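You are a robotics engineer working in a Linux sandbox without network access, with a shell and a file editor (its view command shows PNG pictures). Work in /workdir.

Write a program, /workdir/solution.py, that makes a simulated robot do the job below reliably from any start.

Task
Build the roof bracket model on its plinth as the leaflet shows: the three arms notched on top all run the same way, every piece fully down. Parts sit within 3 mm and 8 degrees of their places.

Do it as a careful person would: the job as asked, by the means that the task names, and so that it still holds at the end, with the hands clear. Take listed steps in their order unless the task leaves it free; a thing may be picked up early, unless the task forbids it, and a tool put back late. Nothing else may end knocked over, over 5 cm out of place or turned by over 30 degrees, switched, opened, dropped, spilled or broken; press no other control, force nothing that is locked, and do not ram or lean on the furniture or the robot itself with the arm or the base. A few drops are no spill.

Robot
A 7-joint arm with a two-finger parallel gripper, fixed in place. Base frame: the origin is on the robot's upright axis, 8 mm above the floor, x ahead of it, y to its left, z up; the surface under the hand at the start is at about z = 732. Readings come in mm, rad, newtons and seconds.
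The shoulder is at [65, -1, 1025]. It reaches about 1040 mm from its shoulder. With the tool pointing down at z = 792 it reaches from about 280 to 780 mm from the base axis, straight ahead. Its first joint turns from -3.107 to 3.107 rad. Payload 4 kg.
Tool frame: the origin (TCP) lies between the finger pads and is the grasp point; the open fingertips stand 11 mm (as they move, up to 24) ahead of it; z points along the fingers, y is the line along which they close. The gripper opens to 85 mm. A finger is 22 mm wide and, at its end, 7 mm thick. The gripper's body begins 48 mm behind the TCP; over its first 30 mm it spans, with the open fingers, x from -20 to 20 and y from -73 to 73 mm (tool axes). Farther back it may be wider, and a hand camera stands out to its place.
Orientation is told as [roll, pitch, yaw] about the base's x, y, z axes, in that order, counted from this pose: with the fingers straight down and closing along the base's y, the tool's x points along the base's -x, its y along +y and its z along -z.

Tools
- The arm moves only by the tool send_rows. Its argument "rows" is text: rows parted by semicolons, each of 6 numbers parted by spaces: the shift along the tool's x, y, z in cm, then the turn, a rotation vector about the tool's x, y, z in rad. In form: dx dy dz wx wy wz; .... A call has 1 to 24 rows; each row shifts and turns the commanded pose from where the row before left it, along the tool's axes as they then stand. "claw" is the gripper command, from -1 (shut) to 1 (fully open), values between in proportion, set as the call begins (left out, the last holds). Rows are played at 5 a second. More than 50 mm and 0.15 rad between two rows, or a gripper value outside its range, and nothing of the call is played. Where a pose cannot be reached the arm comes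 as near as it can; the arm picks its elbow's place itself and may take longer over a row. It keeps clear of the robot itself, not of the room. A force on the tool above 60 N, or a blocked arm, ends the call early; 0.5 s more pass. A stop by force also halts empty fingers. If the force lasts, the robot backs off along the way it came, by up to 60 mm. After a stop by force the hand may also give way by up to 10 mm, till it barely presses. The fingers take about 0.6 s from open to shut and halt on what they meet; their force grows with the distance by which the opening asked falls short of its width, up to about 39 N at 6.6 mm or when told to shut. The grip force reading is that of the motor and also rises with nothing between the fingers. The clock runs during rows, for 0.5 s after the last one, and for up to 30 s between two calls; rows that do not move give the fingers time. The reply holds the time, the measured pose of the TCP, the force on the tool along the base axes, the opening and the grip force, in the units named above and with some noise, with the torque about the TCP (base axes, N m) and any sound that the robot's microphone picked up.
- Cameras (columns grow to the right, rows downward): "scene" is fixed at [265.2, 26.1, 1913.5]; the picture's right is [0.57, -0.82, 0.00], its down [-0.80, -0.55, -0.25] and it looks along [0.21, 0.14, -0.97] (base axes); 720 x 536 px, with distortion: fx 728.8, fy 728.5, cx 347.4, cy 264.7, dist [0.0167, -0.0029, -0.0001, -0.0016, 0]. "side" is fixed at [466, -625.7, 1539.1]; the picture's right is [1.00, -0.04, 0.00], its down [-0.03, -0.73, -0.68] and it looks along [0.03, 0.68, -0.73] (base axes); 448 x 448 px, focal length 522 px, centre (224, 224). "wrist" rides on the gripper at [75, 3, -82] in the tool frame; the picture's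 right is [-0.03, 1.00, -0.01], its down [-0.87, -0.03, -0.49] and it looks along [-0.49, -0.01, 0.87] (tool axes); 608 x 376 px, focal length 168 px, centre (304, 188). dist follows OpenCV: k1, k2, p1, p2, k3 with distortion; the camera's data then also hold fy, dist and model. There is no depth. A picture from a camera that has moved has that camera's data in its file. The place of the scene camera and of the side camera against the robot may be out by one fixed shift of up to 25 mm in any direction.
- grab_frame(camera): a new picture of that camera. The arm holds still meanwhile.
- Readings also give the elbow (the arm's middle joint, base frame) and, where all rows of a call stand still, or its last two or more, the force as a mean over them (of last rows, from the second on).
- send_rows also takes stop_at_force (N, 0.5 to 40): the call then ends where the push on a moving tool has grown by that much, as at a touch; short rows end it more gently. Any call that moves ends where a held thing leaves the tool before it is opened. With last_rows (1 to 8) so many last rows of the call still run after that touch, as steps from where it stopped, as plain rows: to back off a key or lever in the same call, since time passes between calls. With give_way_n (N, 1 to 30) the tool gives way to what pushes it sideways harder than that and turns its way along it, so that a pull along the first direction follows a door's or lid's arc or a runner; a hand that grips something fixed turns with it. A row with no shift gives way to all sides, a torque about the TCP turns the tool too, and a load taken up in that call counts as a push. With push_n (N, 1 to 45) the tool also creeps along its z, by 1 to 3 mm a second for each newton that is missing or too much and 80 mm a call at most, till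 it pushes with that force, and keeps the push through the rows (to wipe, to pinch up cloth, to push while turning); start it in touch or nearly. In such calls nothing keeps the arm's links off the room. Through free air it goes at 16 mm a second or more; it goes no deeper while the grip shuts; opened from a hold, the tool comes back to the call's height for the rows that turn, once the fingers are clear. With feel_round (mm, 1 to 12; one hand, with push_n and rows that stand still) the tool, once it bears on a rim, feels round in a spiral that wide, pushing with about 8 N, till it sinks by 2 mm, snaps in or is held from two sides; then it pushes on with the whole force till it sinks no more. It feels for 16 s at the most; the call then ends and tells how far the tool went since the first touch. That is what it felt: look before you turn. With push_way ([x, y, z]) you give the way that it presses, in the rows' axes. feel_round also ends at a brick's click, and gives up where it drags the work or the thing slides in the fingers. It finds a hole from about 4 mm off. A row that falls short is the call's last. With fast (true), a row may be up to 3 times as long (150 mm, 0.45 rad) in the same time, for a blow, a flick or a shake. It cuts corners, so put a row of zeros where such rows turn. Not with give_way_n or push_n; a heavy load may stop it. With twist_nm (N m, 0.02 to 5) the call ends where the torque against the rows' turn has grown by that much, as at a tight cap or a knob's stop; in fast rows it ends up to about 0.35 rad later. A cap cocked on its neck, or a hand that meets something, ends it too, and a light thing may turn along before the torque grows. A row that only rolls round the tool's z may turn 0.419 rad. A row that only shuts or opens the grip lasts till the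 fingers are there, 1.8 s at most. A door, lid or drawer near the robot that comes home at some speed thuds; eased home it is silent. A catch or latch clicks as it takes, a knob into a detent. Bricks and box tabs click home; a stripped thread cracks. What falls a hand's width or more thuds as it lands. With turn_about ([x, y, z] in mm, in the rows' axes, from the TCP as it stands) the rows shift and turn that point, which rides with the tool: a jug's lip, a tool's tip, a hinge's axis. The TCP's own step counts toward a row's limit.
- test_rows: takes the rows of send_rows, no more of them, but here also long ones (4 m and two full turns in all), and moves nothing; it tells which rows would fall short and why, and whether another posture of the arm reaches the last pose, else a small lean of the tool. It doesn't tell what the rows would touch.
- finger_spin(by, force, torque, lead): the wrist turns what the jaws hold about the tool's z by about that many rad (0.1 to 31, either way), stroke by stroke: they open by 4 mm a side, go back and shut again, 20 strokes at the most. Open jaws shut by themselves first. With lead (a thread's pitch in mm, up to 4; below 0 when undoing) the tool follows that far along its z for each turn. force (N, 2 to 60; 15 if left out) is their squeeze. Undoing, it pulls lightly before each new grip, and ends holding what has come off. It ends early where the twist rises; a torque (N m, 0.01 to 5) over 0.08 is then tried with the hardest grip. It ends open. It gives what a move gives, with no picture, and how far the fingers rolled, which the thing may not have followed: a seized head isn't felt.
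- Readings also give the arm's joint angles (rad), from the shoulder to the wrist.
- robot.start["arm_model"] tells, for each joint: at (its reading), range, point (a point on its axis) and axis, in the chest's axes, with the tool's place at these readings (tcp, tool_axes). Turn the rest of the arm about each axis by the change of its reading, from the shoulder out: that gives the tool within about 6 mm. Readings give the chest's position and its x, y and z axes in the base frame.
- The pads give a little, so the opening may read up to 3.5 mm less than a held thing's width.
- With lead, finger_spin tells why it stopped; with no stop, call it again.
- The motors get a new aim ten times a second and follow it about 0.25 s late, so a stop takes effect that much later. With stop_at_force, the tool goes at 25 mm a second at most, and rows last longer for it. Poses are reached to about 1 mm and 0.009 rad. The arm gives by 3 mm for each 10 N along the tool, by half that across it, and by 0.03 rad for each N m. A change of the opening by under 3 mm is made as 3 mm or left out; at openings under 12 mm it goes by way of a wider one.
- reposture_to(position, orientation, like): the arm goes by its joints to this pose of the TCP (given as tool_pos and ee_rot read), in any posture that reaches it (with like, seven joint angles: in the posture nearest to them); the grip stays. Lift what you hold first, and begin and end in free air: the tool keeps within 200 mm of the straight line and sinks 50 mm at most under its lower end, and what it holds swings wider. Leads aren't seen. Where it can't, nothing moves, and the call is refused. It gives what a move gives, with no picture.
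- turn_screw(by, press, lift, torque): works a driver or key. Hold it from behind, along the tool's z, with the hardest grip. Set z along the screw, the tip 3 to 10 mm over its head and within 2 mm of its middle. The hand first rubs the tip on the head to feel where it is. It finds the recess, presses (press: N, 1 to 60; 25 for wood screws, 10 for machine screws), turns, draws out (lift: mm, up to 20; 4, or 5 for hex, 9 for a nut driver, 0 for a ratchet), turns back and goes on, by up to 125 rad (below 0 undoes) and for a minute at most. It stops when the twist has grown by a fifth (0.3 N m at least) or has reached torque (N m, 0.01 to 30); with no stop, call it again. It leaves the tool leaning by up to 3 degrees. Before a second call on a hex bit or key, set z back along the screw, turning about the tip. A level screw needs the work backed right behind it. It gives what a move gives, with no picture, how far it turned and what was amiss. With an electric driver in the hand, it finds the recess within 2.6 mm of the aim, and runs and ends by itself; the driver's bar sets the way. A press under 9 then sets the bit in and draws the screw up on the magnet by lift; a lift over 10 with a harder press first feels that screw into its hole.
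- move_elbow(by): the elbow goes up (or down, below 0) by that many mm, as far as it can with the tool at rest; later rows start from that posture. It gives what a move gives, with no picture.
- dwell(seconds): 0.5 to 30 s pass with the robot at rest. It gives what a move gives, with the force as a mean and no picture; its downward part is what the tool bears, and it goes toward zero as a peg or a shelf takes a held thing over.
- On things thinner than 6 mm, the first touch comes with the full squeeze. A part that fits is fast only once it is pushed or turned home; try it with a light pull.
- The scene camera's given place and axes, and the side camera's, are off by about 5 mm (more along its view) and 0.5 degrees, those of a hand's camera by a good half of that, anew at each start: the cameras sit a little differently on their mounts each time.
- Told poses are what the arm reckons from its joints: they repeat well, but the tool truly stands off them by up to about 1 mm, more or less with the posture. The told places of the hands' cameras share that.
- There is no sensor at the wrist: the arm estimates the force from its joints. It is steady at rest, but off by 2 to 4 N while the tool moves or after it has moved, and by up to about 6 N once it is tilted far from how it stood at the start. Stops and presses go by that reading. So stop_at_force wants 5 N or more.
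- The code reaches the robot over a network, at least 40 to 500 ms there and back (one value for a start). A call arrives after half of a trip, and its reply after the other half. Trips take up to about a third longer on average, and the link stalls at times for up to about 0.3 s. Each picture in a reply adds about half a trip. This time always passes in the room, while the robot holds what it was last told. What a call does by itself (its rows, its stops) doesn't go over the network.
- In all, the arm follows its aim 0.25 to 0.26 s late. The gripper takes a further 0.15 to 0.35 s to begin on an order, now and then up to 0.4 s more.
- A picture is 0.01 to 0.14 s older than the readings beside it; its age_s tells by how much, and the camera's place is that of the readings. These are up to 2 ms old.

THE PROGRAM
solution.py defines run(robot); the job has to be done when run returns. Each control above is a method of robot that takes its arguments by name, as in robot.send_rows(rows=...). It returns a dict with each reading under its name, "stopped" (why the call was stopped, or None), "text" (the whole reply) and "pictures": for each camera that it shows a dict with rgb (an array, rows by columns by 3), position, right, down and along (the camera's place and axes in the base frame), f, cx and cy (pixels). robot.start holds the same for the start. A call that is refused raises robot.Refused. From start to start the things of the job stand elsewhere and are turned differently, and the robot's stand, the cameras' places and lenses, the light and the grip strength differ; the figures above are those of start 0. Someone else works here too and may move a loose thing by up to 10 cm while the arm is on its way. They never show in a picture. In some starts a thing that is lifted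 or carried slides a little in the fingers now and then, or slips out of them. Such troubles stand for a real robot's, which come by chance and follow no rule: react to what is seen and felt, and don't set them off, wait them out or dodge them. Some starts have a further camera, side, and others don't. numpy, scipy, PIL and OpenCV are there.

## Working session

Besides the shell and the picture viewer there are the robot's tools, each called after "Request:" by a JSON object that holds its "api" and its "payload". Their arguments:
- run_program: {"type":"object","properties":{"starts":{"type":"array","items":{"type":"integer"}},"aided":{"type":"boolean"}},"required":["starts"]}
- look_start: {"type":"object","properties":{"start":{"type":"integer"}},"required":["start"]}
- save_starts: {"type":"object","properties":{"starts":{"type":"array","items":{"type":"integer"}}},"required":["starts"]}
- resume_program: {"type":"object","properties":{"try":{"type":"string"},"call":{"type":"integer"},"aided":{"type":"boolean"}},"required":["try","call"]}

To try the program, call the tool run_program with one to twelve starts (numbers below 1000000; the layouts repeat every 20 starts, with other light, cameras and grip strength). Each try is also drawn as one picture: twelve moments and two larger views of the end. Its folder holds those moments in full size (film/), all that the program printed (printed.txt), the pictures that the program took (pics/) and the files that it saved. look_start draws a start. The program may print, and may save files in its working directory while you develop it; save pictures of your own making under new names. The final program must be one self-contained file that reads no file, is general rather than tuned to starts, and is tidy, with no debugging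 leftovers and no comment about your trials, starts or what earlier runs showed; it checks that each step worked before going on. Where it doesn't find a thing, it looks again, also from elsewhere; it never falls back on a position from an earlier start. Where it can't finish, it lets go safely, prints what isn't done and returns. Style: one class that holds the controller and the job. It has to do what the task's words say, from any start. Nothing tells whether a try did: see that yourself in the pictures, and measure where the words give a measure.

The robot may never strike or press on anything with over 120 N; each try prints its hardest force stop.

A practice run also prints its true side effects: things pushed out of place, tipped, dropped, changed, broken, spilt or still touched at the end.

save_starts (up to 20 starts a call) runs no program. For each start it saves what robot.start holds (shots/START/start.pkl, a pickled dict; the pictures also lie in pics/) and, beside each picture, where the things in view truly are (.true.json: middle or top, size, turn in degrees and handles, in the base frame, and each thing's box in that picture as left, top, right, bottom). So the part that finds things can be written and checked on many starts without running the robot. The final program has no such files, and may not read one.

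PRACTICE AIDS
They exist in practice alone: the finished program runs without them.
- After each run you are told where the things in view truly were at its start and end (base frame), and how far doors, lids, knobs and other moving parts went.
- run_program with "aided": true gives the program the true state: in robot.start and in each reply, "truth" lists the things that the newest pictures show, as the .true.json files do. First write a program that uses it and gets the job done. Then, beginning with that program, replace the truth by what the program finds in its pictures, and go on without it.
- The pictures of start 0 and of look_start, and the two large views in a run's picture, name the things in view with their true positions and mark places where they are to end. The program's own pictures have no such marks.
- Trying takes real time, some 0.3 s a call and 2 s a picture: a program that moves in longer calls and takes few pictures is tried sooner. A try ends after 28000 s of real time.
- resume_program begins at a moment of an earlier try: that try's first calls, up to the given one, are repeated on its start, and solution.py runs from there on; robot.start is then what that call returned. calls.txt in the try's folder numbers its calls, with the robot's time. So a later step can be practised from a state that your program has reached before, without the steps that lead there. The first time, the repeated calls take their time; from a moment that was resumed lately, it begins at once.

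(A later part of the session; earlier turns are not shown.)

```bash
cd /workdir && ls && cat p1.py
```

```text
__pycache__
batch.sh
calls.py
col.py
dev.py
e1.py
e2.py
e3.py
ed.py
gap.py
geo1.py
geo2.py
geo3.py
hooks.py
lab.py
lg.sh
m.py
mk.sh
mont.py
ov.py
p1.py
p2.py
pics
replay.py
runs
score.py
shots
show.py
show2.py
show3.py
sim.py
solution.py
start0
t1.py
t2.py
t3.py
t4.py
t5.py
t6.py
t7.py
t8.py
t9.py
trk.py
v
vis0.py
x1.py
xlib.py
"""Builds the roof bracket model on its plinth.

The hand camera finds every piece by fitting a model of its shape to the edges in
the pictures. Each piece is measured on the table, in the fingers and against
what it is to rest on, is lowered by touch, and is checked before the next one.
Lengths are in mm, angles in rad; a pose is a 4 x 4 matrix in the base frame.
"""
from functools import lru_cache
from itertools import product
from types import SimpleNamespace as Record

import cv2
import numpy as np
from numpy.linalg import inv, norm
from scipy.spatial import ConvexHull
from scipy.spatial.transform import Rotation

PI = np.pi
UP = np.array([0.0, 0.0, 1.0])
TABLE_GUESS = 735.0
FULL_OPEN = 85.0

# The kit at scale 1. A piece's origin is the middle of its underside; x runs along
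# an arm and along a block's slot.
RED, GREEN, BLUE, ORANGE, STONE, TABLE = range(6)
COLOUR = {"plinth": STONE, "column": RED, "cap": ORANGE, "block": ORANGE,
          "lower short": BLUE, "upper short": BLUE, "lower long": GREEN,
          "upper long": GREEN, "lower beam": RED, "upper beam": RED}
HALF_LENGTH = {"short": 62.0, "long": 94.0, "beam": 124.0}
PEG_AT = {"short": 48.0, "long": 80.0}
SEAT = {"plinth": 32.0, "column": 55.0, "cap": 20.0, "block": 13.0,
        "short": 28.0, "long": 28.0}
SINK = {"column": 10.0, "cap": 10.0, "block": 7.0, "short": 12.0, "long": 9.0, "beam": 9.0}

# The leaflet's sheet, its lean, and its drawings as shares of its width and height.
SHEET = np.array([420.0, 297.0])
SHEET_LEAN = 0.58
DRAWINGS = [(u, v) for u in (.12, .31, .5, .69, .88) for v in (.44, .72)] + [
    (.12, .15), (.405, .15), (.79, .15)]
BLANKS = [(u, v) for u in (.215, .405, .595, .785) for v in (.4, .68)] + [
    (u, v) for u in (.26, .55, .65, .93) for v in (.08, .18)]


# ---------------------------------------------------------------- poses

def pose(shift=(0, 0, 0), turn=(0, 0, 0)):
    matrix = np.eye(4)
    matrix[:3, :3] = cv2.Rodrigues(np.array(turn, float))[0]
    matrix[:3, 3] = shift
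    return matrix


def spin(angle):
    return pose(turn=(0, 0, angle))


def apply(matrix, points):
    return np.asarray(points) @ matrix[:3, :3].T + matrix[:3, 3]


def offset(start, end):
    """The shift and the turn, along the base axes, from one pose to another."""
    turn = Rotation.from_matrix(end[:3, :3] @ start[:3, :3].T).as_rotvec()
    return np.r_[end[:3, 3] - start[:3, 3], turn]


def moved(matrix, shift=(0, 0, 0), turn=(0, 0, 0)):
    """The pose shifted along the base axes and turned about its own origin."""
    result = pose(turn=turn) @ matrix
    result[:3, 3] = matrix[:3, 3] + shift
    return result


def wrap(angle, period=2 * PI):
    return (angle + period / 2) % period - period / 2


def yaw_of(matrix):
    return np.arctan2(matrix[1, 0], matrix[0, 0])


def tilt_of(matrix):
    return np.arccos(np.clip(matrix[2, 2], -1, 1))


def heading(angle):
    return np.array([np.cos(angle), np.sin(angle), 0.0])


def apart(a, b):
    """The level distance between two poses."""
    return norm(a[:2, 3] - b[:2, 3])


# ---------------------------------------------------------------- shapes

def family(kind):
    return kind.split()[-1]


def is_bar(kind):
    return family(kind) in HALF_LENGTH


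def symmetry(kind):
    """The smallest turn about its upright axis that leaves a piece looking the same."""
    return PI if kind == "block" or is_bar(kind) else PI / 2


def box(xs, ys, zs):
    return np.array(list(product(xs, ys, zs)), float)


def squares(*levels):
    return np.vstack([box((-half, half), (-half, half), [z]) for half, z in levels])


def rings(*levels, sides=32, x=0):
    return np.array([radius * heading(2 * PI * i / sides) + (x, 0, z)
                     for radius, z in levels for i in range(sides)])


def solids_of(kind):
    """A piece as convex solids, each given by its corners."""
    if kind == "plinth":
        return [squares((70, 0), (70, 22.7)), rings((34.1, 22.7), (34.1, 31.8)),
                squares((6.9, 31.8), (6.9, 41))]
    if kind == "column":
        return [rings((22, 0), (22, 42), (21, 48), (19.5, 54.9)),
                squares((6.9, 54.9), (6.9, 64))]
    if kind == "cap":
        return [squares((20, 0), (22.3, 6.5)), squares((22.3, 6.5), (27, 13), (27, 19.9))] + [
            box((10.7 * a, 26.8 * a), (10.7 * b, 26.8 * b), (19.9, 31.7))
            for a, b in product((-1, 1), repeat=2)]
    if kind == "block":
        return [squares((11.5, 0), (12.7, 4.5)), squares((12.7, 4.5), (16, 8.5), (16, 13))] + [
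            box((-15.7, 15.7), (10.7 * a, 15.8 * a), (13, 21.5)) for a in (-1, 1)]
    half, sides, top = HALF_LENGTH[family(kind)], (-9.85, 9.85), 27.7
    curve = [(0, 17), (2.5, 10.5), (8, 4.8), (16, 1.7), (26, 0)]
    outline = [(10.9, 0), (10.9, top), (half, top)] + [(half - x, z) for x, z in curve]
    solids = [np.array([(a * x, y, z) for x, z in outline for y in sides]) for a in (-1, 1)]
    solids.append(box((-10.9, 10.9), sides, (0, 13.5) if "lower" in kind else (14.3, top)))
    if family(kind) in PEG_AT:
        solids += [rings((3, top), (3, 33.8), (1.7, 35), sides=12, x=a * PEG_AT[family(kind)])
                   for a in (-1, 1)]
    return solids


def faces_of(solid):
    return np.unique(ConvexHull(solid).equations.round(6), axis=0)


def edge_samples(solid):
    """Rows of point, step along the edge, and the normals of the two faces that meet there."""
    hull, rows = ConvexHull(solid), []
    for face, corner in product(range(len(hull.simplices)), range(3)):
        other = hull.neighbors[face, corner]
        first, second = hull.equations[face, :3], hull.equations[other, :3]
        if other > face and first @ second < 0.9999:
            a, b = solid[np.delete(hull.simplices[face], corner)]
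            count = max(1, round(norm(b - a) / 1.5))
            step = (b - a) / count
            rows += [(a + (i + 0.5) * step, step, first, second) for i in range(count)]
    return np.array(rows)


def box_skin(low, high, spacing):
    """Points that cover the surface of a box."""
    grid = box(*(np.linspace(a, b, int((b - a) / spacing) + 2) for a, b in zip(low, high)))
    return grid[(np.isclose(grid, low) | np.isclose(grid, high)).any(1)]


@lru_cache(maxsize=64)
def shape_of(kind, scale):
    """A piece's solids, bounds and edges, without the seams where its solids join."""
    solids = [solid * scale for solid in solids_of(kind)]
    faces = [faces_of(solid) for solid in solids]
    edges = []
    for own, solid in zip(faces, solids):
        rows = edge_samples(solid)
        out = rows[:, 2] + rows[:, 3]
        out /= norm(out, axis=1, keepdims=True)
        side = np.cross(rows[:, 1] / norm(rows[:, 1], axis=1, keepdims=True), out)
        free = np.ones(len(rows), bool)
        for angle, other in product(np.linspace(-2, 2, 6), faces):
            if other is not own:
                probe = rows[:, 0] + 0.3 * (np.cos(angle) * out + np.sin(angle) * side)
                free &= (probe @ other[:, :3].T + other[:, 3]).max(1) > 0
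        edges.append(np.concatenate([rows, out[:, None]], axis=1)[free])
    corners, edges = np.vstack(solids), np.vstack(edges)
    low, high = corners.min(0), corners.max(0)
    skin = np.vstack([box_skin(part.min(0), part.max(0), 7)
                      for part in (solids if kind == "plinth" else [corners])])
    return Record(solids=solids, faces=faces, edges=edges, bias=np.zeros(len(edges)), skin=skin,
                  corners=corners, low=low, high=high, middle=(low + high) / 2,
                  radius=norm(high - low) / 2)


def largest_shift(shape, start, end):
    return norm(apply(start, shape.corners) - apply(end, shape.corners), axis=1).max()


def resting_turns(kind):
    """The ways in which a piece can lie on the table, upright first."""
    rolls = {"column": [PI / 2], "cap": [1.08, PI / 2, PI], "block": [1.08, PI / 2, PI],
             "short": [PI / 2], "long": [PI / 2], "beam": [PI / 2, PI]}[family(kind)]
    pitches = [1.08, PI / 2] if kind == "block" else []
    return [(0, 0, 0)] + [(a, 0, 0) for a in rolls] + [(0, a, 0) for a in pitches]


def resting_pose(shape, turn, yaw, spot):
    """The pose of a piece that lies so turned with its middle over a spot of the table."""
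    matrix = spin(yaw) @ pose(turn=turn)
    middle, lowest = apply(matrix, shape.middle), apply(matrix, shape.corners)[:, 2].min()
    return moved(matrix, spot - np.r_[middle[:2], lowest])


def tip_ahead(width):
    """How far the fingertips stand ahead of the TCP at an opening."""
    return np.sqrt(57.15 ** 2 - (width / 2 - 4.9) ** 2) - 32.4


def hand_boxes(width, margin=0.0):
    """The hand as (low, high) corners in the tool frame; all but the fingers get the margin."""
    tip, half = tip_ahead(width), width / 2
    fingers = [((-11, half, tip - 8), (11, half + 8.5, tip)),
               ((-11, half, tip - 40), (11, half + 15, tip - 8))]
    links = [((-20, half - 3, -78), (20, min(half + 38, 73), tip - 42))]
    body = [((-38, -66, -100), (38, 66, -50)), ((-42, -42, -350), (42, 42, -100)),
            ((-85, -52, -205), (0, 52, -150)), ((45, -27, -120), (104, 27, -68))]
    grow = np.array([[-margin], [margin]])
    side = np.concatenate([fingers, links + grow])
    return np.concatenate([side, np.sort(side * (1, -1, 1), axis=1), body + grow])


@lru_cache(maxsize=90)
def hand_shape(width):
    """A closer model of the hand: what hides things from its camera, and its outer corners."""
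    tip, half = tip_ahead(width), width / 2
    boxes = [box(*zip(low, high)) for low, high in hand_boxes(width, margin=5)]
    link = np.vstack([box((-21, 21), (half, half + 30), [tip - 41]),
                      box((-21, 21), (6, 69), (-68, -90))])
    palm = np.vstack([box((-11, 11), (-38, 38), [-48]), box((-39, 39), (-39, 39), (-67, -100))])
    solids = boxes[:2] + boxes[3:5] + [link, link * (1, -1, 1), palm]
    return Record(faces=[faces_of(solid) - (0, 0, 0, 0.7) for solid in solids],
                  corners=np.vstack(solids + boxes[7:]))


def box_distance(points, low, high):
    return norm(np.maximum(np.maximum(low - points, points - high), 0), axis=1).min(initial=99)


def sheet_points(shares):
    """Points of the leaflet, from the middle of its foot; x leads away from the reader."""
    across, up = ((np.array(shares) - (0.5, 0)) * SHEET).T
    return np.c_[up * np.sin(SHEET_LEAN), -across, up * np.cos(SHEET_LEAN)]


# ---------------------------------------------------------------- pictures

def project(view, points):
    local = apply(inv(view.camera), points)
    return view.focal * local[..., :2] / np.maximum(local[..., 2:], 5) + view.centre


def onto_level(view, pixels, height):
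    """Where the rays of pixels meet a level plane."""
    flat = (np.asarray(pixels) - view.centre) / view.focal
    rays = flat @ view.camera[:3, :2].T + view.camera[:3, 2]
    eye = view.camera[:3, 3]
    return eye + rays * (height - eye[2]) / np.minimum(rays[..., 2:], -0.05)


def in_picture(view, pixels, border=3):
    return ((pixels > border) & (pixels < np.array(view.rgb.shape[1::-1]) - 1 - border)).all(-1)


def sample(image, pixels, method=cv2.INTER_LINEAR):
    """The image's values at a two-dimensional array of pixels; zero outside."""
    return cv2.remap(image, np.clip(pixels, -9, 9999).astype(np.float32), None, method)


def shadowed(solids_faces, points, eye):
    """Which points one of the convex solids hides from the eye."""
    hidden = np.zeros(len(points), bool)
    for faces in solids_faces:
        near, far = points @ faces[:, :3].T + faces[:, 3], faces[:, :3] @ eye + faces[:, 3]
        cut = near / (near - far + 1e-12)
        enter = np.where(near > 0, np.where(far < 0, cut, 2), 0).max(1)
        leave = np.where((near <= 0) & (far > 0), cut, 1).min(1)
        hidden |= enter < leave
    return hidden


def fill(size, outlines):
    mask = np.zeros(size, np.uint8)
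    for outline in outlines:
        corners = np.round(np.clip(outline, -5000, 5000) * 8).astype(np.int32)
        cv2.fillConvexPoly(mask, cv2.convexHull(corners), 1, shift=3)
    return mask


def silhouette(view, solids, where, grow=0):
    mask = fill(view.rgb.shape[:2], [project(view, apply(where, solid)) for solid in solids])
    return cv2.dilate(mask, np.ones((2 * grow + 1,) * 2, np.uint8)) > 0


def hand_mask(view):
    rows, columns = view.rgb.shape[:2]
    grid = np.stack(np.meshgrid(np.arange(1.5, columns, 4), np.arange(1.5, rows, 4)), -1)
    flat = (grid.reshape(-1, 2) - view.centre) / view.focal
    mount = inv(view.tool) @ view.camera
    far = apply(mount, 300 * np.c_[flat, np.ones(len(flat))])
    mask = shadowed(hand_shape(round(view.width)).faces, far, mount[:3, 3])
    return cv2.resize(mask.reshape(grid.shape[:2]).astype(np.float32), (columns, rows)) > 0.3


def contrast_of(rgb):
    """The picture at a standard exposure, with colour counting for more than shade."""
    grey = rgb.mean(2, keepdims=True)
    image = (rgb - 0.6 * grey) * 190 / max(np.percentile(grey, 75), 90)
    return cv2.GaussianBlur(image.astype(np.float32), (0, 0), 0.6)


def hue_and_strength(image):
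    red, green, blue = np.moveaxis(image, 2, 0)
    warm, yellow = red - (green + blue) / 2, 0.866 * (green - blue)
    hue = (np.degrees(np.arctan2(yellow, warm)) + 70) % 360 - 70
    return hue, np.hypot(warm, yellow) / (image.max(2) + 0.05)


def ramp(values, none, full):
    return np.clip((values - none) / (full - none), 0, 1)


def colour_maps(view, tones):
    """How much each pixel has of each colour.

    Colours are judged against the tones of the table and the stone, so that a cast drops out.
    """
    image = cv2.GaussianBlur(view.rgb.astype(np.float32), (0, 0), 0.8) / tones.table
    hue, strength = hue_and_strength(image)
    cool_hue, cool_strength = hue_and_strength(image / tones.stone)
    border = np.clip(42 * strength, 17, 28)
    return np.array([(hue < border + 2) * ramp(strength, 0.06, 0.24),
                     (abs(hue - 147) < 52) * ramp(strength, 0.06, 0.2),
                     (abs(cool_hue - 235) < 40) * ramp(cool_strength, 0.08, 0.24),
                     (abs(hue - border - 23) < 25) * ramp(strength, 0.14, 0.26),
                     (abs(hue - 225) < 55) * (strength > 0.045) * ramp(image[..., 0], 1.1, 0.6),
                     (strength < 0.13) & (image.max(2) > 0.35)], np.float32)


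def surrounded(mask, background, share):
    """Those patches of a mask that have such a share of background round them."""
    count, labels = cv2.connectedComponents(mask.astype(np.uint8))
    rim = cv2.dilate(labels.astype(np.float32), np.ones((9, 9)))[~mask].astype(int)
    enough = np.bincount(rim, background[~mask], count) > share * np.bincount(rim, minlength=count)
    return mask & enough[labels]


def match_outline(view, evidence, shape, guesses, reach):
    """Slides each guessed pose over the table to where it covers the most evidence."""
    cell, eye = max(1.0, shape.radius / 45), view.camera[:3, 3]
    middle = apply(guesses[0], shape.middle)
    half, slack = int(1.5 * shape.radius / cell), int(reach / cell)
    steps = np.arange(-half - slack, half + slack + 1) * cell
    level = middle + np.stack(np.meshgrid(steps, steps, [0]), -1)[:, :, 0]
    ground = sample(evidence, project(view, level))
    results = []
    for guess in guesses:
        rays = [apply(guess, solid) - eye for solid in shape.solids]
        flat = [eye + ray * (middle[2] - eye[2]) / ray[:, 2:] - middle for ray in rays]
        template = fill((2 * half + 1,) * 2, [points[:, :2] / cell + half for points in flat])
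        scores = cv2.matchTemplate(ground, template.astype(np.float32), cv2.TM_CCORR)
        _, score, _, spot = cv2.minMaxLoc(scores)
        shift = np.r_[(np.array(spot) - slack) * cell, 0]
        results.append(Record(pose=moved(guess, shift), fill=score / template.sum(),
                              cover=score * (cell / (eye[2] - middle[2])) ** 2))
    return results


def find_edges(view, shape, where, blockers, reach):
    """Pairs the visible edges of a piece with the picture's edges within reach (pixels).

    Gives the points, their misses in pixels, the slopes of those misses per mm of
    shift, a weight for each and how well the picture bears each out (0 to 1).
    """
    eye = view.camera[:3, 3]
    points, steps, first, second, out = shape.edges.transpose(1, 0, 2)
    sight = apply(inv(where), eye) - points
    facing = ((sight * first).sum(1) > 0).astype(int) + ((sight * second).sum(1) > 0)
    keep = np.flatnonzero((facing == 1) | ((facing == 2) & ((first * second).sum(1) < 0.6)))
    keep = keep[in_picture(view, project(view, apply(where, points[keep])), reach + 3)]
    hand = (hand_shape(round(view.width)).faces, view.tool)
    for faces, place in [(shape.faces, where), hand] + blockers:
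        back = inv(place)
        lifted = apply(back @ where, points[keep] + 0.1 * out[keep])
        keep = keep[~shadowed(faces, lifted, apply(back, eye))]
    if len(keep) < 8:
        return None
    spots = apply(where, points[keep])
    pixels = project(view, spots)
    along = project(view, apply(where, points[keep] + steps[keep])) - pixels
    length = norm(along, axis=1) + 1e-9
    along /= length[:, None]
    across = along[:, ::-1] * (1, -1)

    taps = np.arange(-reach - 1, reach + 1.1, 0.5)
    lines = pixels[:, None] + (taps + shape.bias[keep, None])[..., None] * across[:, None]
    profile = sum(sample(view.contrast, lines + side * along[:, None], cv2.INTER_CUBIC)
                  for side in (-0.8, 0, 0.8)) / 3
    change = norm(profile[:, 2:] - profile[:, :-2], axis=2)
    before, here, after, taps = change[:, :-2], change[:, 1:-1], change[:, 2:], taps[2:-2]
    peaks = here * ((here >= before) & (here > after))
    best = np.arange(len(keep)), (peaks * np.exp(-(taps / reach) ** 2)).argmax(1)
    fine = (before - after)[best] / np.minimum((before - 2 * here + after)[best], -1e-6)
    miss = taps[best[1]] + 0.25 * np.clip(fine, -1, 1)
    clear = np.clip(peaks[best] / 6, 0, 1) ** 2

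    local = apply(inv(view.camera), spots)
    slopes = np.c_[across, -(across * local[:, :2]).sum(1) / local[:, 2]]
    slopes = (slopes * view.focal / local[:, 2:]) @ view.camera[:3, :3].T
    share = np.minimum(length / 2, 1) * np.where(facing[keep] == 1, 1, 0.4)
    return Record(spots=spots, miss=miss, slopes=slopes, weight=share * clear, share=share,
                  support=clear * np.exp(-(miss / 0.9) ** 2), index=keep)


def as_seen(view, shape, where):
    """The shape with only the edges that a picture shows clearly, just where it shows them."""
    edges = find_edges(view, shape, where, [], 2)
    clear = edges.weight > 0.9 * edges.share
    return Record(**vars(shape) | dict(edges=shape.edges[edges.index[clear]],
                                       bias=edges.miss[clear]))


def robust_step(slopes, miss, weight, spread, drift, reach):
    """A least-squares step that ignores outliers and holds drift to about spread."""
    slopes, step = slopes * spread, np.zeros(len(spread))
    for _ in range(6):
        trust = weight / (1 + ((miss - slopes @ step) / (0.35 * reach)) ** 2) ** 2
        step = np.linalg.solve((slopes.T * trust) @ slopes + np.eye(len(spread)),
                               (slopes.T * trust) @ miss - drift / spread)
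    return step * spread


def fit_pose(sights, shape, guess, spread, reaches=(4, 3, 2, 1.5, 1.5)):
    """Refines a pose on (view, blockers) pairs.

    spread tells how far it may shift and turn along each axis. The result holds
    the share of the edges that the pictures bear out, in which an arm's few crosswise
    edges count for more, and a score to compare guesses.
    """
    centre = pose(shape.middle)
    start = now = guess @ centre
    for reach in reaches:
        found = [find_edges(view, shape, now @ inv(centre), blockers, reach)
                 for view, blockers in sights]
        found = [edges for edges in found if edges]
        if not found:
            return Record(pose=guess, support=0.0, score=0.0, seen=0.0)
        edges = Record(**{name: np.concatenate([vars(each)[name] for each in found])
                          for name in vars(found[0])})
        slopes = np.c_[edges.slopes, np.cross(edges.spots - now[:3, 3], edges.slopes)]
        step = robust_step(slopes, edges.miss, edges.weight, np.array(spread),
                           offset(start, now), reach)
        now = moved(now, step[:3], step[3:])
    seen = edges.share.sum()
    crosswise = edges.share * (edges.slopes @ now[:3, 0] / norm(edges.slopes, axis=1)) ** 2
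    support = (0.65 * edges.share @ edges.support / seen
               + 0.35 * (crosswise @ edges.support + 0.8) / (crosswise.sum() + 2))
    return Record(pose=now @ inv(centre), support=support, seen=seen,
                  score=(edges.share + crosswise) @ (edges.support - 0.35))


def search_pose(sights, evidence, shape, guess, spread):
    """Finds a piece that may be anywhere within spread of a guess, turned in any way.

    Scattered poses climb towards the evidence of the views; their edges then decide.
    """
    random, spread = np.random.default_rng(0), np.array(spread, float)
    centre = guess @ pose(shape.middle)
    points = 0.96 * (random.choice(shape.edges[:, 0], 120) - shape.middle)

    def rate(states, blur):
        turns = Rotation.from_rotvec(states[:, 3:]).as_matrix() @ centre[:3, :3]
        clouds = points @ turns.transpose(0, 2, 1) + centre[:3, 3] + states[:, None, :3]
        total = 0
        for (view, _), image in zip(sights, evidence):
            pixels = project(view, clouds)
            u, v = (pixels - pixels.mean(1, keepdims=True)).T
            extent = abs((u * u).mean(0) * (v * v).mean(0) - (u * v).mean(0) ** 2) ** 0.25
            total += extent * sample(cv2.GaussianBlur(image, (0, 0), blur), pixels).mean(1)
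        return total

    states = random.uniform(-1, 1, (12000, 6)) * spread
    states = states[np.argsort(-rate(states, 5))[:48]]
    stride = np.minimum(spread / 2, (12, 12, 12, 0.3, 0.3, 0.3))
    for size in 0.85 ** np.arange(16):
        trials = states + size * stride * random.normal(size=(40, *states.shape))
        trials = np.concatenate([[states], np.clip(trials[1:], -spread, spread)])
        best = rate(trials.reshape(-1, 6), 0.7 + 3 * size).reshape(40, -1).argmax(0)
        states = trials[best, np.arange(len(states))]
    starts = [moved(centre, state[:3], state[3:]) @ pose(-shape.middle) for state in states]
    fits = [fit_pose(sights, shape, start, stride, (4, 3, 2)) for start in starts]
    fits = [fit_pose(sights, shape, fit.pose, stride)
            for fit in sorted(fits, key=lambda fit: -fit.score)[:8]]
    return max(fits, key=lambda fit: fit.score)
```

```bash
cd /workdir && sed -n 1,560p p2.py
```

```text
# ---------------------------------------------------------------- the job

class Builder:
    """Holds the arm's controller, what is known of the table, and the building steps."""

    TOOL_ZERO = np.diag([-1.0, 1, -1, 1])
    TOOL_DOWN = np.diag([1.0, -1, -1, 1])
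    WRIST_REACH = (258.0, 716.0)
    SURVEY_HEIGHT = 300.0
    SWEEPS = ((530, 1), (600, -1), (430, 1))
    CLOSE_RANGE = 235.0
    ROLL_OVER = 0.72
    FEEL_SHIFTS = ((0, 0), (0.8, 0), (-0.8, 0), (0.4, 0.8), (-0.4, -0.8), (1.6, 0), (-1.6, 0),
                   (-0.7, 0.8), (0.7, -0.8))

    def __init__(self, robot):
        self.robot = robot
        start = robot.start
        model = start["arm_model"]
        joints = np.array(model["point"] + [model["tcp"]]) + start["chest position"]
        self.shoulder = np.r_[joints[0, :2], joints[1, 2]]
        self.links = norm(np.diff(joints[[1, 3, 5, 7]], axis=0), axis=1)
        self.held = None
        self.note(start)
        self.aim, self.lags = self.tool, []
        self.mount = self.half_view = None
        self.camera_fix = np.eye(4)
        self.table, self.scale, self.tones = TABLE_GUESS, 1.0, Record(table=1.0, stone=1.0)
        self.plinth = self.leaflet = self.table_outline = None
        self.loose, self.places, self.hints = [], [], []
        self.shaken, self.misses, self.fallen = False, 0, ""
        self.random = np.random.default_rng(0)

    def shape(self, kind):
        return shape_of(kind, round(self.scale, 4))

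    def middle(self, piece):
        return apply(piece.pose, self.shape(piece.kind).middle)

    def model(self):
        """The plinth and the pieces that stand on it."""
        return [piece for piece in [self.plinth] + [place.piece for place in self.places] if piece]

    def waiting(self):
        return [place for place in self.places if not place.piece]

    def whim(self):
        """A random cost that varies the choices once attempts have failed."""
        return self.random.uniform(0, np.clip(self.misses - 1, 0, 4))

    def forget(self, piece):
        self.loose = [other for other in self.loose if other is not piece]

    def lose(self, kind, spot):
        """Notes that a piece fell near a spot and may now lie in any way."""
        self.fallen = kind
        self.hints.append(spot)

    # ------------------------------------------------------------ moving

    def note(self, reply):
        self.tool = pose(reply["tool_pos"], Rotation.from_euler("xyz", reply["ee_rot"]).as_rotvec())
        self.tool = self.aim = self.tool @ self.TOOL_ZERO
        self.width, self.joints = reply["grip_width"], np.array(reply["joint angles"])
        if self.held and (self.width < self.held.width - 4 or "left the tool" in reply["text"]):
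            kind, self.held = self.held.kind, None
            self.lose(kind, np.r_[self.tool[:2, 3], self.table])
            raise RuntimeError(f"the {kind} slipped out of the fingers")

    def move(self, *goals, step=45.0, rest=0, **options):
        """Moves straight through the poses. False if the robot stopped on the way."""
        rows, now = [], self.aim
        for goal in goals:
            change = offset(now, goal)
            count = int(max(norm(change[:3]) / step, norm(change[3:]) / 0.14)) + 1
            for _ in range(count):
                rows.append(np.r_[change[:3] @ now[:3, :3] / 10, change[3:] @ now[:3, :3]] / count)
                now = moved(now, change[:3] / count, change[3:] / count)
        rows += [np.zeros(6)] * rest
        lags, self.lags = self.lags if step <= 6 else [], []
        for first in range(0, len(rows), 24):
            text = ";".join(" ".join(f"{x:.5f}" for x in row) for row in rows[first:first + 24])
            reply = self.robot.send_rows(rows=text, **options)
            self.note(reply)
            if reply["stopped"]:
                return False
            if "out of reach" in reply["text"]:
                raise RuntimeError("the arm fell short of a pose")
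        self.aim, self.lags = now, lags + [offset(self.tool, now)]
        return True

    def creep(self, goal, force=7, longest_step=6):
        """Moves gently to a pose, making up for the arm's mean error in its last short moves."""
        lag = np.sum(self.lags + [np.zeros(6)], axis=0) / (len(self.lags) + 0.25)
        goal = moved(goal, np.clip(lag[:3], -4, 4), lag[5] * UP)
        step = np.clip(norm(offset(self.aim, goal)[:3]) / 5, 1, longest_step)
        return self.move(goal, step=step, stop_at_force=force)

    def settle(self, goal):
        """Comes down to a pose, anew from another side while the joints' friction leaves it off."""
        for attempt, tolerance in enumerate((0.35, 0.4, 0.45, 0.55)):
            if not self.creep(goal):
                return False
            if apart(self.tool, goal) < tolerance:
                return True
            self.creep(moved(goal, 4 * UP + 2 * heading(2.4 * attempt)))
        return self.creep(goal)

    def set_opening(self, width):
        self.move(self.aim, claw=float(np.clip(2 * width / FULL_OPEN - 1, -1, 1)))

    def posture(self, tool):
        """Joint angles, elbow and wrist for a pose with the elbow up; None near a limit."""
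        upper, fore, hand = self.links
        wrist = apply(tool, (0, 0, -hand))
        line = wrist - self.shoulder
        if not self.WRIST_REACH[0] - 3 < norm(line) < self.WRIST_REACH[1] + 3:
            return None
        bearing = np.arctan2(line[1], line[0])
        bend = np.arccos((line @ line - upper ** 2 - fore ** 2) / (2 * upper * fore))
        lean = np.arccos(line[2] / norm(line)) - np.arctan2(fore * np.sin(bend),
                                                            upper + fore * np.cos(bend))
        rest = pose(turn=(0, -lean - bend, 0)) @ spin(-bearing) @ tool
        twist, nod = np.arctan2(rest[1, 2], rest[0, 2]), tilt_of(rest)
        roll = wrap(PI - np.arctan2(rest[2, 1], -rest[2, 0]))
        if abs(twist) > 1.5 or not 0.12 < nod < 1.95 or abs(roll) > 2.7:
            return None
        elbow = self.shoulder + upper * (np.sin(lean) * heading(bearing) + np.cos(lean) * UP)
        return Record(joints=[bearing, lean, 0.0, bend, -twist, nod, roll], elbow=elbow,
                      wrist=wrist, strain=(roll / 2.7) ** 4 + twist ** 2 / 3)

    def to_polar(self, tool):
        """Bearing, radius, height, roll and two leans of a pose, as seen from the shoulder."""
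        line = tool[:3, 3] - self.shoulder
        bearing = np.arctan2(line[1], line[0])
        local = spin(-bearing) @ tool @ self.TOOL_DOWN
        axis = np.cross(UP, local[:3, 2])
        lean = axis * tilt_of(local) / max(norm(axis), 1e-9)
        roll = yaw_of(pose(turn=-lean) @ local)
        return np.array([bearing, norm(line[:2]), tool[2, 3], roll, lean[0], lean[1]])

    def from_polar(self, bearing, radius, height, roll, *lean):
        spot = np.r_[self.shoulder[:2], height] + radius * heading(bearing)
        return (pose(spot, bearing * UP) @ pose(turn=(*lean, 0) if lean else (0, 0, 0))
                @ spin(roll) @ self.TOOL_DOWN)

    def into_reach(self, tool):
        """The pose, drawn in or pushed out level so that the wrist can be there."""
        line = apply(tool, (0, 0, -self.links[2])) - self.shoulder
        limits = np.sqrt(np.maximum(np.square(self.WRIST_REACH) - line[2] ** 2, 240 ** 2))
        level = norm(line[:2])
        return moved(tool, np.r_[line[:2], 0] * (np.clip(level, *limits) / level - 1))

    def obstacles(self, pieces):
        """Points on the given pieces and on the leaflet."""
        clouds = [apply(piece.pose, self.shape(piece.kind).skin) for piece in pieces]
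        if self.leaflet is not None:
            shares = list(product(np.linspace(-0.03, 1.03, 36), np.linspace(0, 1.04, 26)))
            clouds.append(apply(self.leaflet, sheet_points(shares)))
        return np.vstack(clouds + [np.zeros((1, 3))])

    def surroundings(self, but=None):
        return self.obstacles([piece for piece in self.model() + self.loose if piece is not but])

    def clearance(self, tool, width, points, held=None):
        """Room between the arm and the points or the table; below 0 if it can't be there."""
        arm = self.posture(tool)
        if arm is None:
            return -1.0
        forearm = arm.elbow - arm.wrist
        high = points[points[:, 2] > arm.wrist[2] - 100] - arm.wrist
        nearest = np.clip(high @ forearm / (forearm @ forearm), 0, 1)[:, None] * forearm
        room = norm(high - nearest, axis=1).min(initial=200) - 55
        bodies = [(tool, hand_boxes(width, margin=5))]
        if held:
            shape = self.shape(held.kind)
            bodies.append((tool @ held.grip, [(shape.low, shape.high)]))
        for frame, boxes in bodies:
            local = apply(inv(frame), points)
            local = local[(abs(local[:, 0]) < 165) & (abs(local[:, 1]) < 110)]
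            for low, top in boxes:
                lowest = frame[2, 3] + np.minimum(low * frame[2, :3], top * frame[2, :3]).sum()
                room = min(room, lowest - self.table, box_distance(local, low, top))
        return room

    def way_through(self, stops, height):
        """Poses round the base through four stops, rising to a height between the middle two."""
        corners = [self.to_polar(stops[i]) for i in (0, 1, 1, 2, 2, 3)]
        for corner in corners[2:4]:
            corner[2] = max(corner[2], height)
        for a, b in zip(corners, corners[1:]):
            change = b - a
            length = norm(change[:3] * (max(a[1], b[1]), 1, 1))
            turn = abs(change[0] + change[3]) + norm(change[4:])
            count = int(np.ceil(max(length / 30, turn / 0.13)))
            for i in range(count):
                yield self.into_reach(self.from_polar(*(a + change * (i + 1) / count)))

    def route(self, start, goal, width, held, points):
        """The lowest way that keeps clear of the points, if need be out from under the model."""
        ends = [self.clearance(self.into_reach(end), width, points, held) for end in (start, goal)]
        enough, best, most = min([15] + [end for end in ends if end > 0]) - 1, None, 0
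        centre = self.plinth.pose if self.plinth else start
        for reaches in sorted(product((0, 70, 140), repeat=2), key=sum):
            outs = [moved(end, reach * heading(np.arctan2(*offset(centre, end)[1::-1])))
                    for end, reach in zip((start, goal), reaches)]
            for height in np.arange(min(start[2, 3], goal[2, 3]), self.table + 450, 30):
                way, room = [], 99
                for tool in self.way_through([start, *outs, goal], height):
                    way.append(tool)
                    room = min(room, self.clearance(tool, width, points, held))
                    if room <= most:
                        break
                else:
                    best, most = way[:-1] + [goal], room
                    if most >= enough:
                        return best
        return best

    def travel(self, goal):
        way = self.route(self.aim, goal, self.width, self.held, self.surroundings())
        if way is None:
            raise RuntimeError("there is no clear way for the hand")
        if not self.move(*way, rest=1):
            raise RuntimeError("the hand was stopped on its way")
        if abs(self.joints[2]) > 0.55 and not self.held:
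            self.raise_elbow()
            self.move(goal, rest=1)

    def raise_elbow(self):
        try:
            self.note(self.robot.move_elbow(by=150))
        except self.robot.Refused:
            pass

    # ------------------------------------------------------------ looking

    def look(self):
        picture = self.robot.grab_frame(camera="wrist")["pictures"]["wrist"]
        axes = Rotation.from_matrix(np.c_[picture["right"], picture["down"], picture["along"]])
        told = pose(picture["position"], axes.as_rotvec())
        if self.mount is None:
            self.mount, self.half_view = inv(self.tool) @ told, picture["cy"] / picture["f"]
        return Record(rgb=picture["rgb"], contrast=contrast_of(picture["rgb"]), focal=picture["f"],
                      centre=np.array([picture["cx"], picture["cy"]]) - 0.5, told=told,
                      camera=told @ self.camera_fix, tool=told @ inv(self.mount), width=self.width)

    def blockers(self, view, but=None):
        """The solids of the model and of the held piece, which may hide edges."""
        pairs = [(piece.kind, piece.pose) for piece in self.model() if piece is not but]
        if self.held and self.held is not but:
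            pairs.append((self.held.kind, view.tool @ self.held.grip))
        return [(self.shape(kind).faces, where) for kind, where in pairs]

    def sweep(self, radius, side):
        """Pictures from high up along an arc over the work, taken as they are asked for."""
        scene = self.robot.start["pictures"]["scene"]
        drop = (self.table - scene["position"][2]) / scene["along"][2]
        line = scene["position"] + drop * scene["along"] - self.shoulder
        bearings = np.arctan2(line[1], line[0]) + np.linspace(-1.05, 1.05, 8)
        if self.to_polar(self.aim)[0] > bearings.mean():
            bearings = bearings[::-1]
        height = self.table + self.SURVEY_HEIGHT
        if self.plinth is None:
            unwind = np.clip(self.joints[6], -1.6, 1.6) - self.joints[6]
            self.move(moved(self.aim, max(0, height - self.aim[2, 3]) * UP, unwind * UP))
        self.set_opening(14)
        for bearing in bearings:
            self.travel(self.from_polar(bearing, radius, height, side * PI / 2))
            yield self.look()

    def measure_table_colour(self, view):
        steps = np.linspace(-150, 150, 30)
        below = np.stack(np.meshgrid(steps, steps, [0]), -1)[:, :, 0]
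        pixels = sample(view.rgb, project(view, below + np.r_[view.tool[:2, 3], self.table]))
        pixels = pixels.reshape(-1, 3).astype(np.float32)
        order = np.argsort(pixels.sum(1))
        self.tones.table = np.median(pixels[order[len(order) // 2:]], axis=0)

    def measure_stone_colour(self, view):
        region = silhouette(view, self.shape("plinth").solids, self.plinth.pose) & ~hand_mask(view)
        tone = np.median(view.rgb[region] / self.tones.table, axis=0)
        self.tones.stone = tone / tone.mean()

    def patches(self, view, mask, least, most):
        """The middles of a mask's patches that lie near the table and have such an area."""
        count, labels, stats, _ = cv2.connectedComponentsWithStats(mask.astype(np.uint8))
        eye, found = view.camera[:3, 3], []
        for index in range(1, count):
            if stats[index, cv2.CC_STAT_AREA] < 30:
                continue
            spots = onto_level(view, np.argwhere(labels == index)[:, ::-1], self.table + 18)
            depth, height = (spots - eye) @ view.camera[:3, 2], eye[2] - self.table - 18
            areas = depth ** 3 / (height * view.focal ** 2)
            spot = np.average(spots, axis=0, weights=areas)
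            if (least < areas.sum() < most and norm(spot[:2] - eye[:2]) < 1.3 * height
< truncated lines 299-308 >
...NE] * ~hand, (3, 3)) > level
            core = cv2.blur(stone.astype(np.float32), (21, 21)) > 0.8
            evidence = np.where(hand, 0, 2.0 * stone - 1).astype(np.float32)
            for spot, scale in product(self.patches(view, core, 3000, 32000), scales):
                shape = shape_of("plinth", scale)
                guesses = [pose(spot, yaw * UP) for yaw in np.arange(0, PI / 2, 0.08)]
                matches = match_outline(view, evidence, shape, guesses, 35)
                guess = max(matches, key=lambda match: match.cover).pose
                fit = fit_pose([(view, [])], shape, guess, (8, 8, 4, 1e-4, 1e-4, 0.1))
                if fit.support > 0.48 and fit.seen > 60:
                    fits.append(Record(**vars(fit), scale=scale, view=view))
        return max(fits, key=lambda fit: fit.score, default=None)

    def find_leaflet(self, views):
        """Places the leaflet where its drawings show as ink and its blanks as paper."""
        inks = []
        for view in views:
            grey = cv2.GaussianBlur(view.rgb.min(2).astype(np.float32), (0, 0), 1)
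            paper = cv2.morphologyEx(grey, cv2.MORPH_CLOSE, np.ones((41, 41)))
            ink = np.clip(4 * (paper - grey) / (paper + 20) - 0.4, 0, 1) * ~hand_mask(view)
            inks.append(cv2.GaussianBlur(ink, (0, 0), 4))
        marks = sheet_points(DRAWINGS + BLANKS)

        def best_of(spots, yaws):
            results = []
            for yaw in yaws:
                points = spots[:, None] + apply(spin(yaw), marks)
                ink = np.sqrt(0.05 + sum(sample(image, project(view, points))
                                         for view, image in zip(views, inks)))
                scores = ink[:, :len(DRAWINGS)].mean(1) - ink[:, len(DRAWINGS):].mean(1)
                results.append((scores.max(), yaw, spots[scores.argmax()]))
            return max(results, key=lambda result: result[0])

        bearing = self.to_polar(self.plinth.pose @ self.TOOL_DOWN)[0]
        behind = pose(np.r_[self.plinth.pose[:2, 3], self.table], bearing * UP)
        area = apply(behind, box(np.arange(0, 480, 12), np.arange(-380, 380, 12), [0]))
        _, yaw, spot = best_of(area, bearing + np.arange(-0.9, 0.9, 0.06))
        near = box(np.arange(-14, 15, 2), np.arange(-14, 15, 2), [0])
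        score, yaw, spot = best_of(spot + near, yaw + np.arange(-0.07, 0.075, 0.01))
        return pose(spot, yaw * UP) if score > 0.15 else None

    def calibrate(self, views, reaches):
        """Fits the plinth's place and size and the camera's seat on the hand to all views."""
        spread = np.array([20, 20, 15, 0.2, 0.06, 3, 3, 5, 0.005, 0.005, 0.005])
        for reach in reaches:
            rows, origin = [], self.plinth.pose[:3, 3]
            for view in views:
                edges = find_edges(view, self.shape("plinth"), self.plinth.pose, [], reach)
                if edges:
                    arms, slopes = edges.spots - origin, edges.slopes @ view.camera[:3, :3]
                    rows.append(np.c_[edges.slopes, np.cross(arms, edges.slopes)[:, 2],
                                      (arms * edges.slopes).sum(1), -slopes,
                                      np.cross(slopes, apply(inv(view.camera), edges.spots)),
                                      edges.miss, edges.weight])
            rows = np.vstack(rows)
            drift = np.r_[np.zeros(5), offset(np.eye(4), self.camera_fix)]
            step = robust_step(rows[:, :11], rows[:, 11], rows[:, 12], spread, drift, reach)
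            self.plinth.pose = moved(self.plinth.pose, step[:3], step[3] * UP)
            self.scale *= 1 + step[4]
            self.camera_fix = self.camera_fix @ pose(step[5:8], step[8:])
            for view in views:
                view.camera = view.told @ self.camera_fix
        self.table = self.plinth.pose[2, 3]

    def outline_guesses(self, view, evidence, kind, spot, turns):
        """The likeliest poses that cover a spot, for a piece that lies turned in one of these ways."""
        shape, guesses = self.shape(kind), []
        for turn in turns:
            period = symmetry(kind) if norm(turn) in (0, PI) else 2 * PI
            count = int(period / min(0.27, 8 / shape.radius)) + 1
            poses = [resting_pose(shape, turn, period * i / count, spot) for i in range(count)]
            matches = match_outline(view, evidence, shape, poses, 10 + shape.radius / 2)
            covers = np.array([match.cover for match in matches])
            peaks = (covers >= np.roll(covers, 1)) & (covers >= np.roll(covers, -1))
            peaks |= kind == "column" and not any(turn)
            for match in [matches[i] for i in np.argsort(-covers) if peaks[i]][:9]:
                near = apply(inv(match.pose), [spot + 10 * UP])
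                if match.fill > 0.2 and box_distance(near, shape.low, shape.high) < 25:
                    guesses.append(Record(**vars(match), kind=kind, tipped=any(turn)))
        most = max([guess.cover for guess in guesses], default=0)
        return [guess for guess in guesses if guess.cover > (0.8 if guess.tipped else 0.6) * most]

    def recognise(self, view, colours, hidden, colour, spot, fallen):
        """The piece of that colour that best explains the picture near a spot, or None.

        An overturned beam looks like its partner, so only one that fell may be overturned.
        """
        evidence = (np.maximum(2 * colours[colour], 0.7 * colours[:STONE].max(0)) - 1) * ~hidden
        sights, pieces = [(view, self.blockers(view))], []
        distance = norm(spot - view.camera[:3, 3])
        for kind in dict.fromkeys(place.kind for place in self.waiting()):
            turns = resting_turns(kind)[:None if distance < self.CLOSE_RANGE else 1]
            if "beam" in kind and kind != fallen:
                turns = [] if "beam" in fallen else turns[:2]
            if COLOUR[kind] != colour:
                continue
            for guess in self.outline_guesses(view, evidence, kind, spot, turns):
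                fit = fit_pose(sights, self.shape(kind), guess.pose,
                               (5, 5, 0.3, 0.002, 0.002, 0.3), (3, 2, 1.5, 1.5))
                if fit.support > 0.55:
                    pieces.append(Record(**vars(guess) | vars(fit), view=view, range=distance))
        most = max([piece.cover for piece in pieces], default=1)
        return max(pieces, default=None,
                   key=lambda piece: piece.support + 0.5 * piece.cover / most - 0.04 * piece.tipped)

    def upright(self, piece):
        return tilt_of(piece.pose) < 0.1 and piece.pose[2, 3] < self.table + 4

    def measure_again(self, view, colours, hidden, piece):
        """A loose piece as a closer picture shows it, or None."""
        spot = np.r_[self.middle(piece)[:2], self.table]
        fit = fit_pose([(view, self.blockers(view))], self.shape(piece.kind), piece.pose,
                       (3, 3, 0.3, 0.002, 0.002, 0.1))
        same = Record(**vars(fit), kind=piece.kind, view=view,
                      range=min(piece.range, norm(spot - view.camera[:3, 3])))
        if piece.range:
            fallen = self.fallen if piece.kind == self.fallen else ""
            fresh = self.recognise(view, colours, hidden, COLOUR[piece.kind], spot, fallen)
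            if fresh and fresh.support > same.support + 0.03:
                return fresh
        return same if same.support > 0.55 else None

    def lower_or_upper(self, view, piece):
        """An upright arm's kind, told by whether the picture shows a notch in its top."""
        scores = {place.kind: fit_pose([(view, self.blockers(view))], self.shape(place.kind),
                                       piece.pose, (1, 1, 0.1, 1e-3, 1e-3, 0.01), (1.5, 1.5)).score
                  for place in self.waiting() if family(place.kind) == family(piece.kind)}
        return max(scores, key=lambda kind: scores[kind] + 3 * (kind == piece.kind),
                   default=piece.kind)

    def showing(self, view, colours, hidden, piece):
        """The share of a piece that is in view, and the share of that which has its colour."""
        shape = self.shape(piece.kind)
        pixels = project(view, apply(piece.pose, shape.middle + 0.9 * (shape.skin - shape.middle)))
        share = sample((~hidden).astype(np.float32), pixels[None]).mean()
        region = silhouette(view, shape.solids, piece.pose) & ~hidden
        return share, colours[COLOUR[piece.kind]][region].sum() / max(region.sum(), 1)

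    def update_table(self, view):
        """Brings the list of loose pieces up to date with a picture."""
        colours, hidden = colour_maps(view, self.tones), hand_mask(view)
        for piece in self.model()[1:]:
            if self.showing(view, colours, hidden, piece)[0] > 0:
                hidden |= silhouette(view, self.shape(piece.kind).solids, piece.pose, 2)
        for shares in DRAWINGS:
            corners = sheet_points(shares + box((-0.1, 0.1), (-0.12, 0.17), [0])[:, :2])
            if apply(inv(view.camera) @ self.leaflet, corners)[:, 2].min() > 10:
                hidden |= silhouette(view, [corners], self.leaflet)
        explained = hidden.copy()

        def keep(piece):
            if piece.view is view and is_bar(piece.kind) and self.upright(piece):
                piece.kind = self.lower_or_upper(view, piece)
            self.loose.append(piece)
            explained[silhouette(view, self.shape(piece.kind).solids, piece.pose, 3)] = True

        known, self.loose = self.loose, []
        for piece in known:
            share, coloured = self.showing(view, colours, hidden, piece)
            spot = np.r_[self.middle(piece)[:2], self.table]
            line = spot - view.camera[:3, 3]
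            if share < 0.02:
                self.loose.append(piece)
            elif share < 0.5 or norm(line[:2]) > -1.3 * line[2]:
                keep(piece)
            elif coloured > 0.35:
                if norm(line) < max(self.CLOSE_RANGE, 0.9 * piece.range):
                    fresh = self.measure_again(view, colours, hidden, piece)
                    if fresh and (share > 0.85 or family(fresh.kind) == family(piece.kind)):
                        piece = fresh
                keep(piece)
        plain = colours[STONE:].max(0) > 0
        for colour in (RED, GREEN, BLUE, ORANGE):
            tried, tinted = [], surrounded(colours[colour] > 0.9, plain, 0.12)
            while spots := [spot for spot in self.patches(view, tinted & ~explained, 300, 22000)
                            if all(norm(spot - other) > 3 for other in tried)]:
                tried.append(spots[0])
                piece = self.recognise(view, colours * ~explained, hidden, colour, spots[0],
                                       self.fallen)
                if piece:
                    share, coloured = self.showing(view, colours, hidden, piece)
                    alone = all(norm(self.middle(piece) - self.middle(other)) > 18
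                                for other in self.loose)
                    if share > 0.8 and coloured > 0.5 and alone:
                        keep(piece)
            clear = surrounded(tinted & ~explained, plain * ~hidden, 0.5)
            self.hints[:0] = self.patches(view, clear, 450, 12000)

    def evidence_for(self, view, kind, but=None):
        """How well each pixel agrees with a piece of a kind being there, from -1 to 1."""
        colours, hand = colour_maps(view, self.tones), hand_mask(view)
        evidence = (2 * colours[COLOUR[kind]] - 1) * ~hand
        for piece in self.model()[1:] + self.loose:
            if piece is not but and self.showing(view, colours, hand, piece)[0] > 0:
                region = silhouette(view, self.shape(piece.kind).solids, piece.pose, 1)
                top = 0.1 if COLOUR[piece.kind] == COLOUR[kind] else 1
                evidence[region] = np.clip(evidence[region], -0.3, top)
        return evidence

    def find_fallen(self, kind, spot, views):
        """A piece that lies in any way near a spot, also on other things, or None."""
        shape, evidence = self.shape(kind), [self.evidence_for(view, kind) for view in views]
        fit = search_pose([(view, self.blockers(view)) for view in views], evidence, shape,
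                          pose(spot - shape.middle), (70, 70, 35, PI, PI, PI))
        unexplained = max((image[silhouette(view, shape.solids, fit.pose)] > 0.5).sum()
                          / (silhouette(view, shape.solids, fit.pose).sum() + 1)
                          for view, image in zip(views, evidence))
        if fit.support > 0.58 and fit.seen > 40 and unexplained > 0.3:
            return Record(**vars(fit), kind=kind, view=None, range=0)
        return None

    def look_at(self, spot, distance=170.0, unlike=()):
        """Takes a picture of a spot from a clear pose, turned away from the given poses."""
        points, options = self.surroundings(), []
        bearing, _, _, roll_now, _, _ = self.to_polar(moved(self.aim, spot - self.aim[:3, 3]))
        for extra, lean, roll in product((0, 50, 110), (0, -0.3, -0.55, 0.3),
                                         np.linspace(-2.4, 2.4, 9)):
            tool = self.from_polar(bearing, 0, 0, roll, 0, lean)
            sight = apply(tool @ self.mount, (0, -0.15 * (distance + extra), distance + extra))
            tool = moved(tool, spot - sight)
            alike = sum(max(0, 1.2 - norm(offset(tool, other)[3:])) for other in unlike)
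            cost = extra / 25 + 4 * abs(lean) + abs(roll - roll_now) / 3 + 4 * alike
            options.append((cost + self.whim(), tool))
        for _, tool in sorted(options, key=lambda option: option[0]):
            if self.clearance(tool, self.width, points, self.held) > 12:
                self.travel(tool)
                return self.look()
        raise RuntimeError("the camera can't get a view of a piece")

    def look_round(self, spot, count, distance=170.0):
        views = []
        for _ in range(count):
            views.append(self.look_at(spot, distance, [view.tool for view in views]))
        return views

    def survey(self):
        """Finds the plinth, the leaflet and the pieces, and calibrates the hand camera."""
        views = []
        for radius, side in self.SWEEPS:
            views += self.sweep(radius, side)
            self.measure_table_colour(views[3])
            found = self.find_plinth(views, (0.9, 0.95, 1.0, 1.05, 1.1))
            if found:
                self.plinth, self.scale = Record(kind="plinth", pose=found.pose), found.scale
                self.measure_stone_colour(found.view)
                self.calibrate([found.view], (3, 2))
                self.calibrate(views, (9, 7, 5, 3, 2))
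                self.leaflet = self.find_leaflet(views)
                if self.leaflet is not None:
                    break
        else:
            raise RuntimeError("the plinth and the leaflet were not both found")
        self.set_opening(FULL_OPEN)
```

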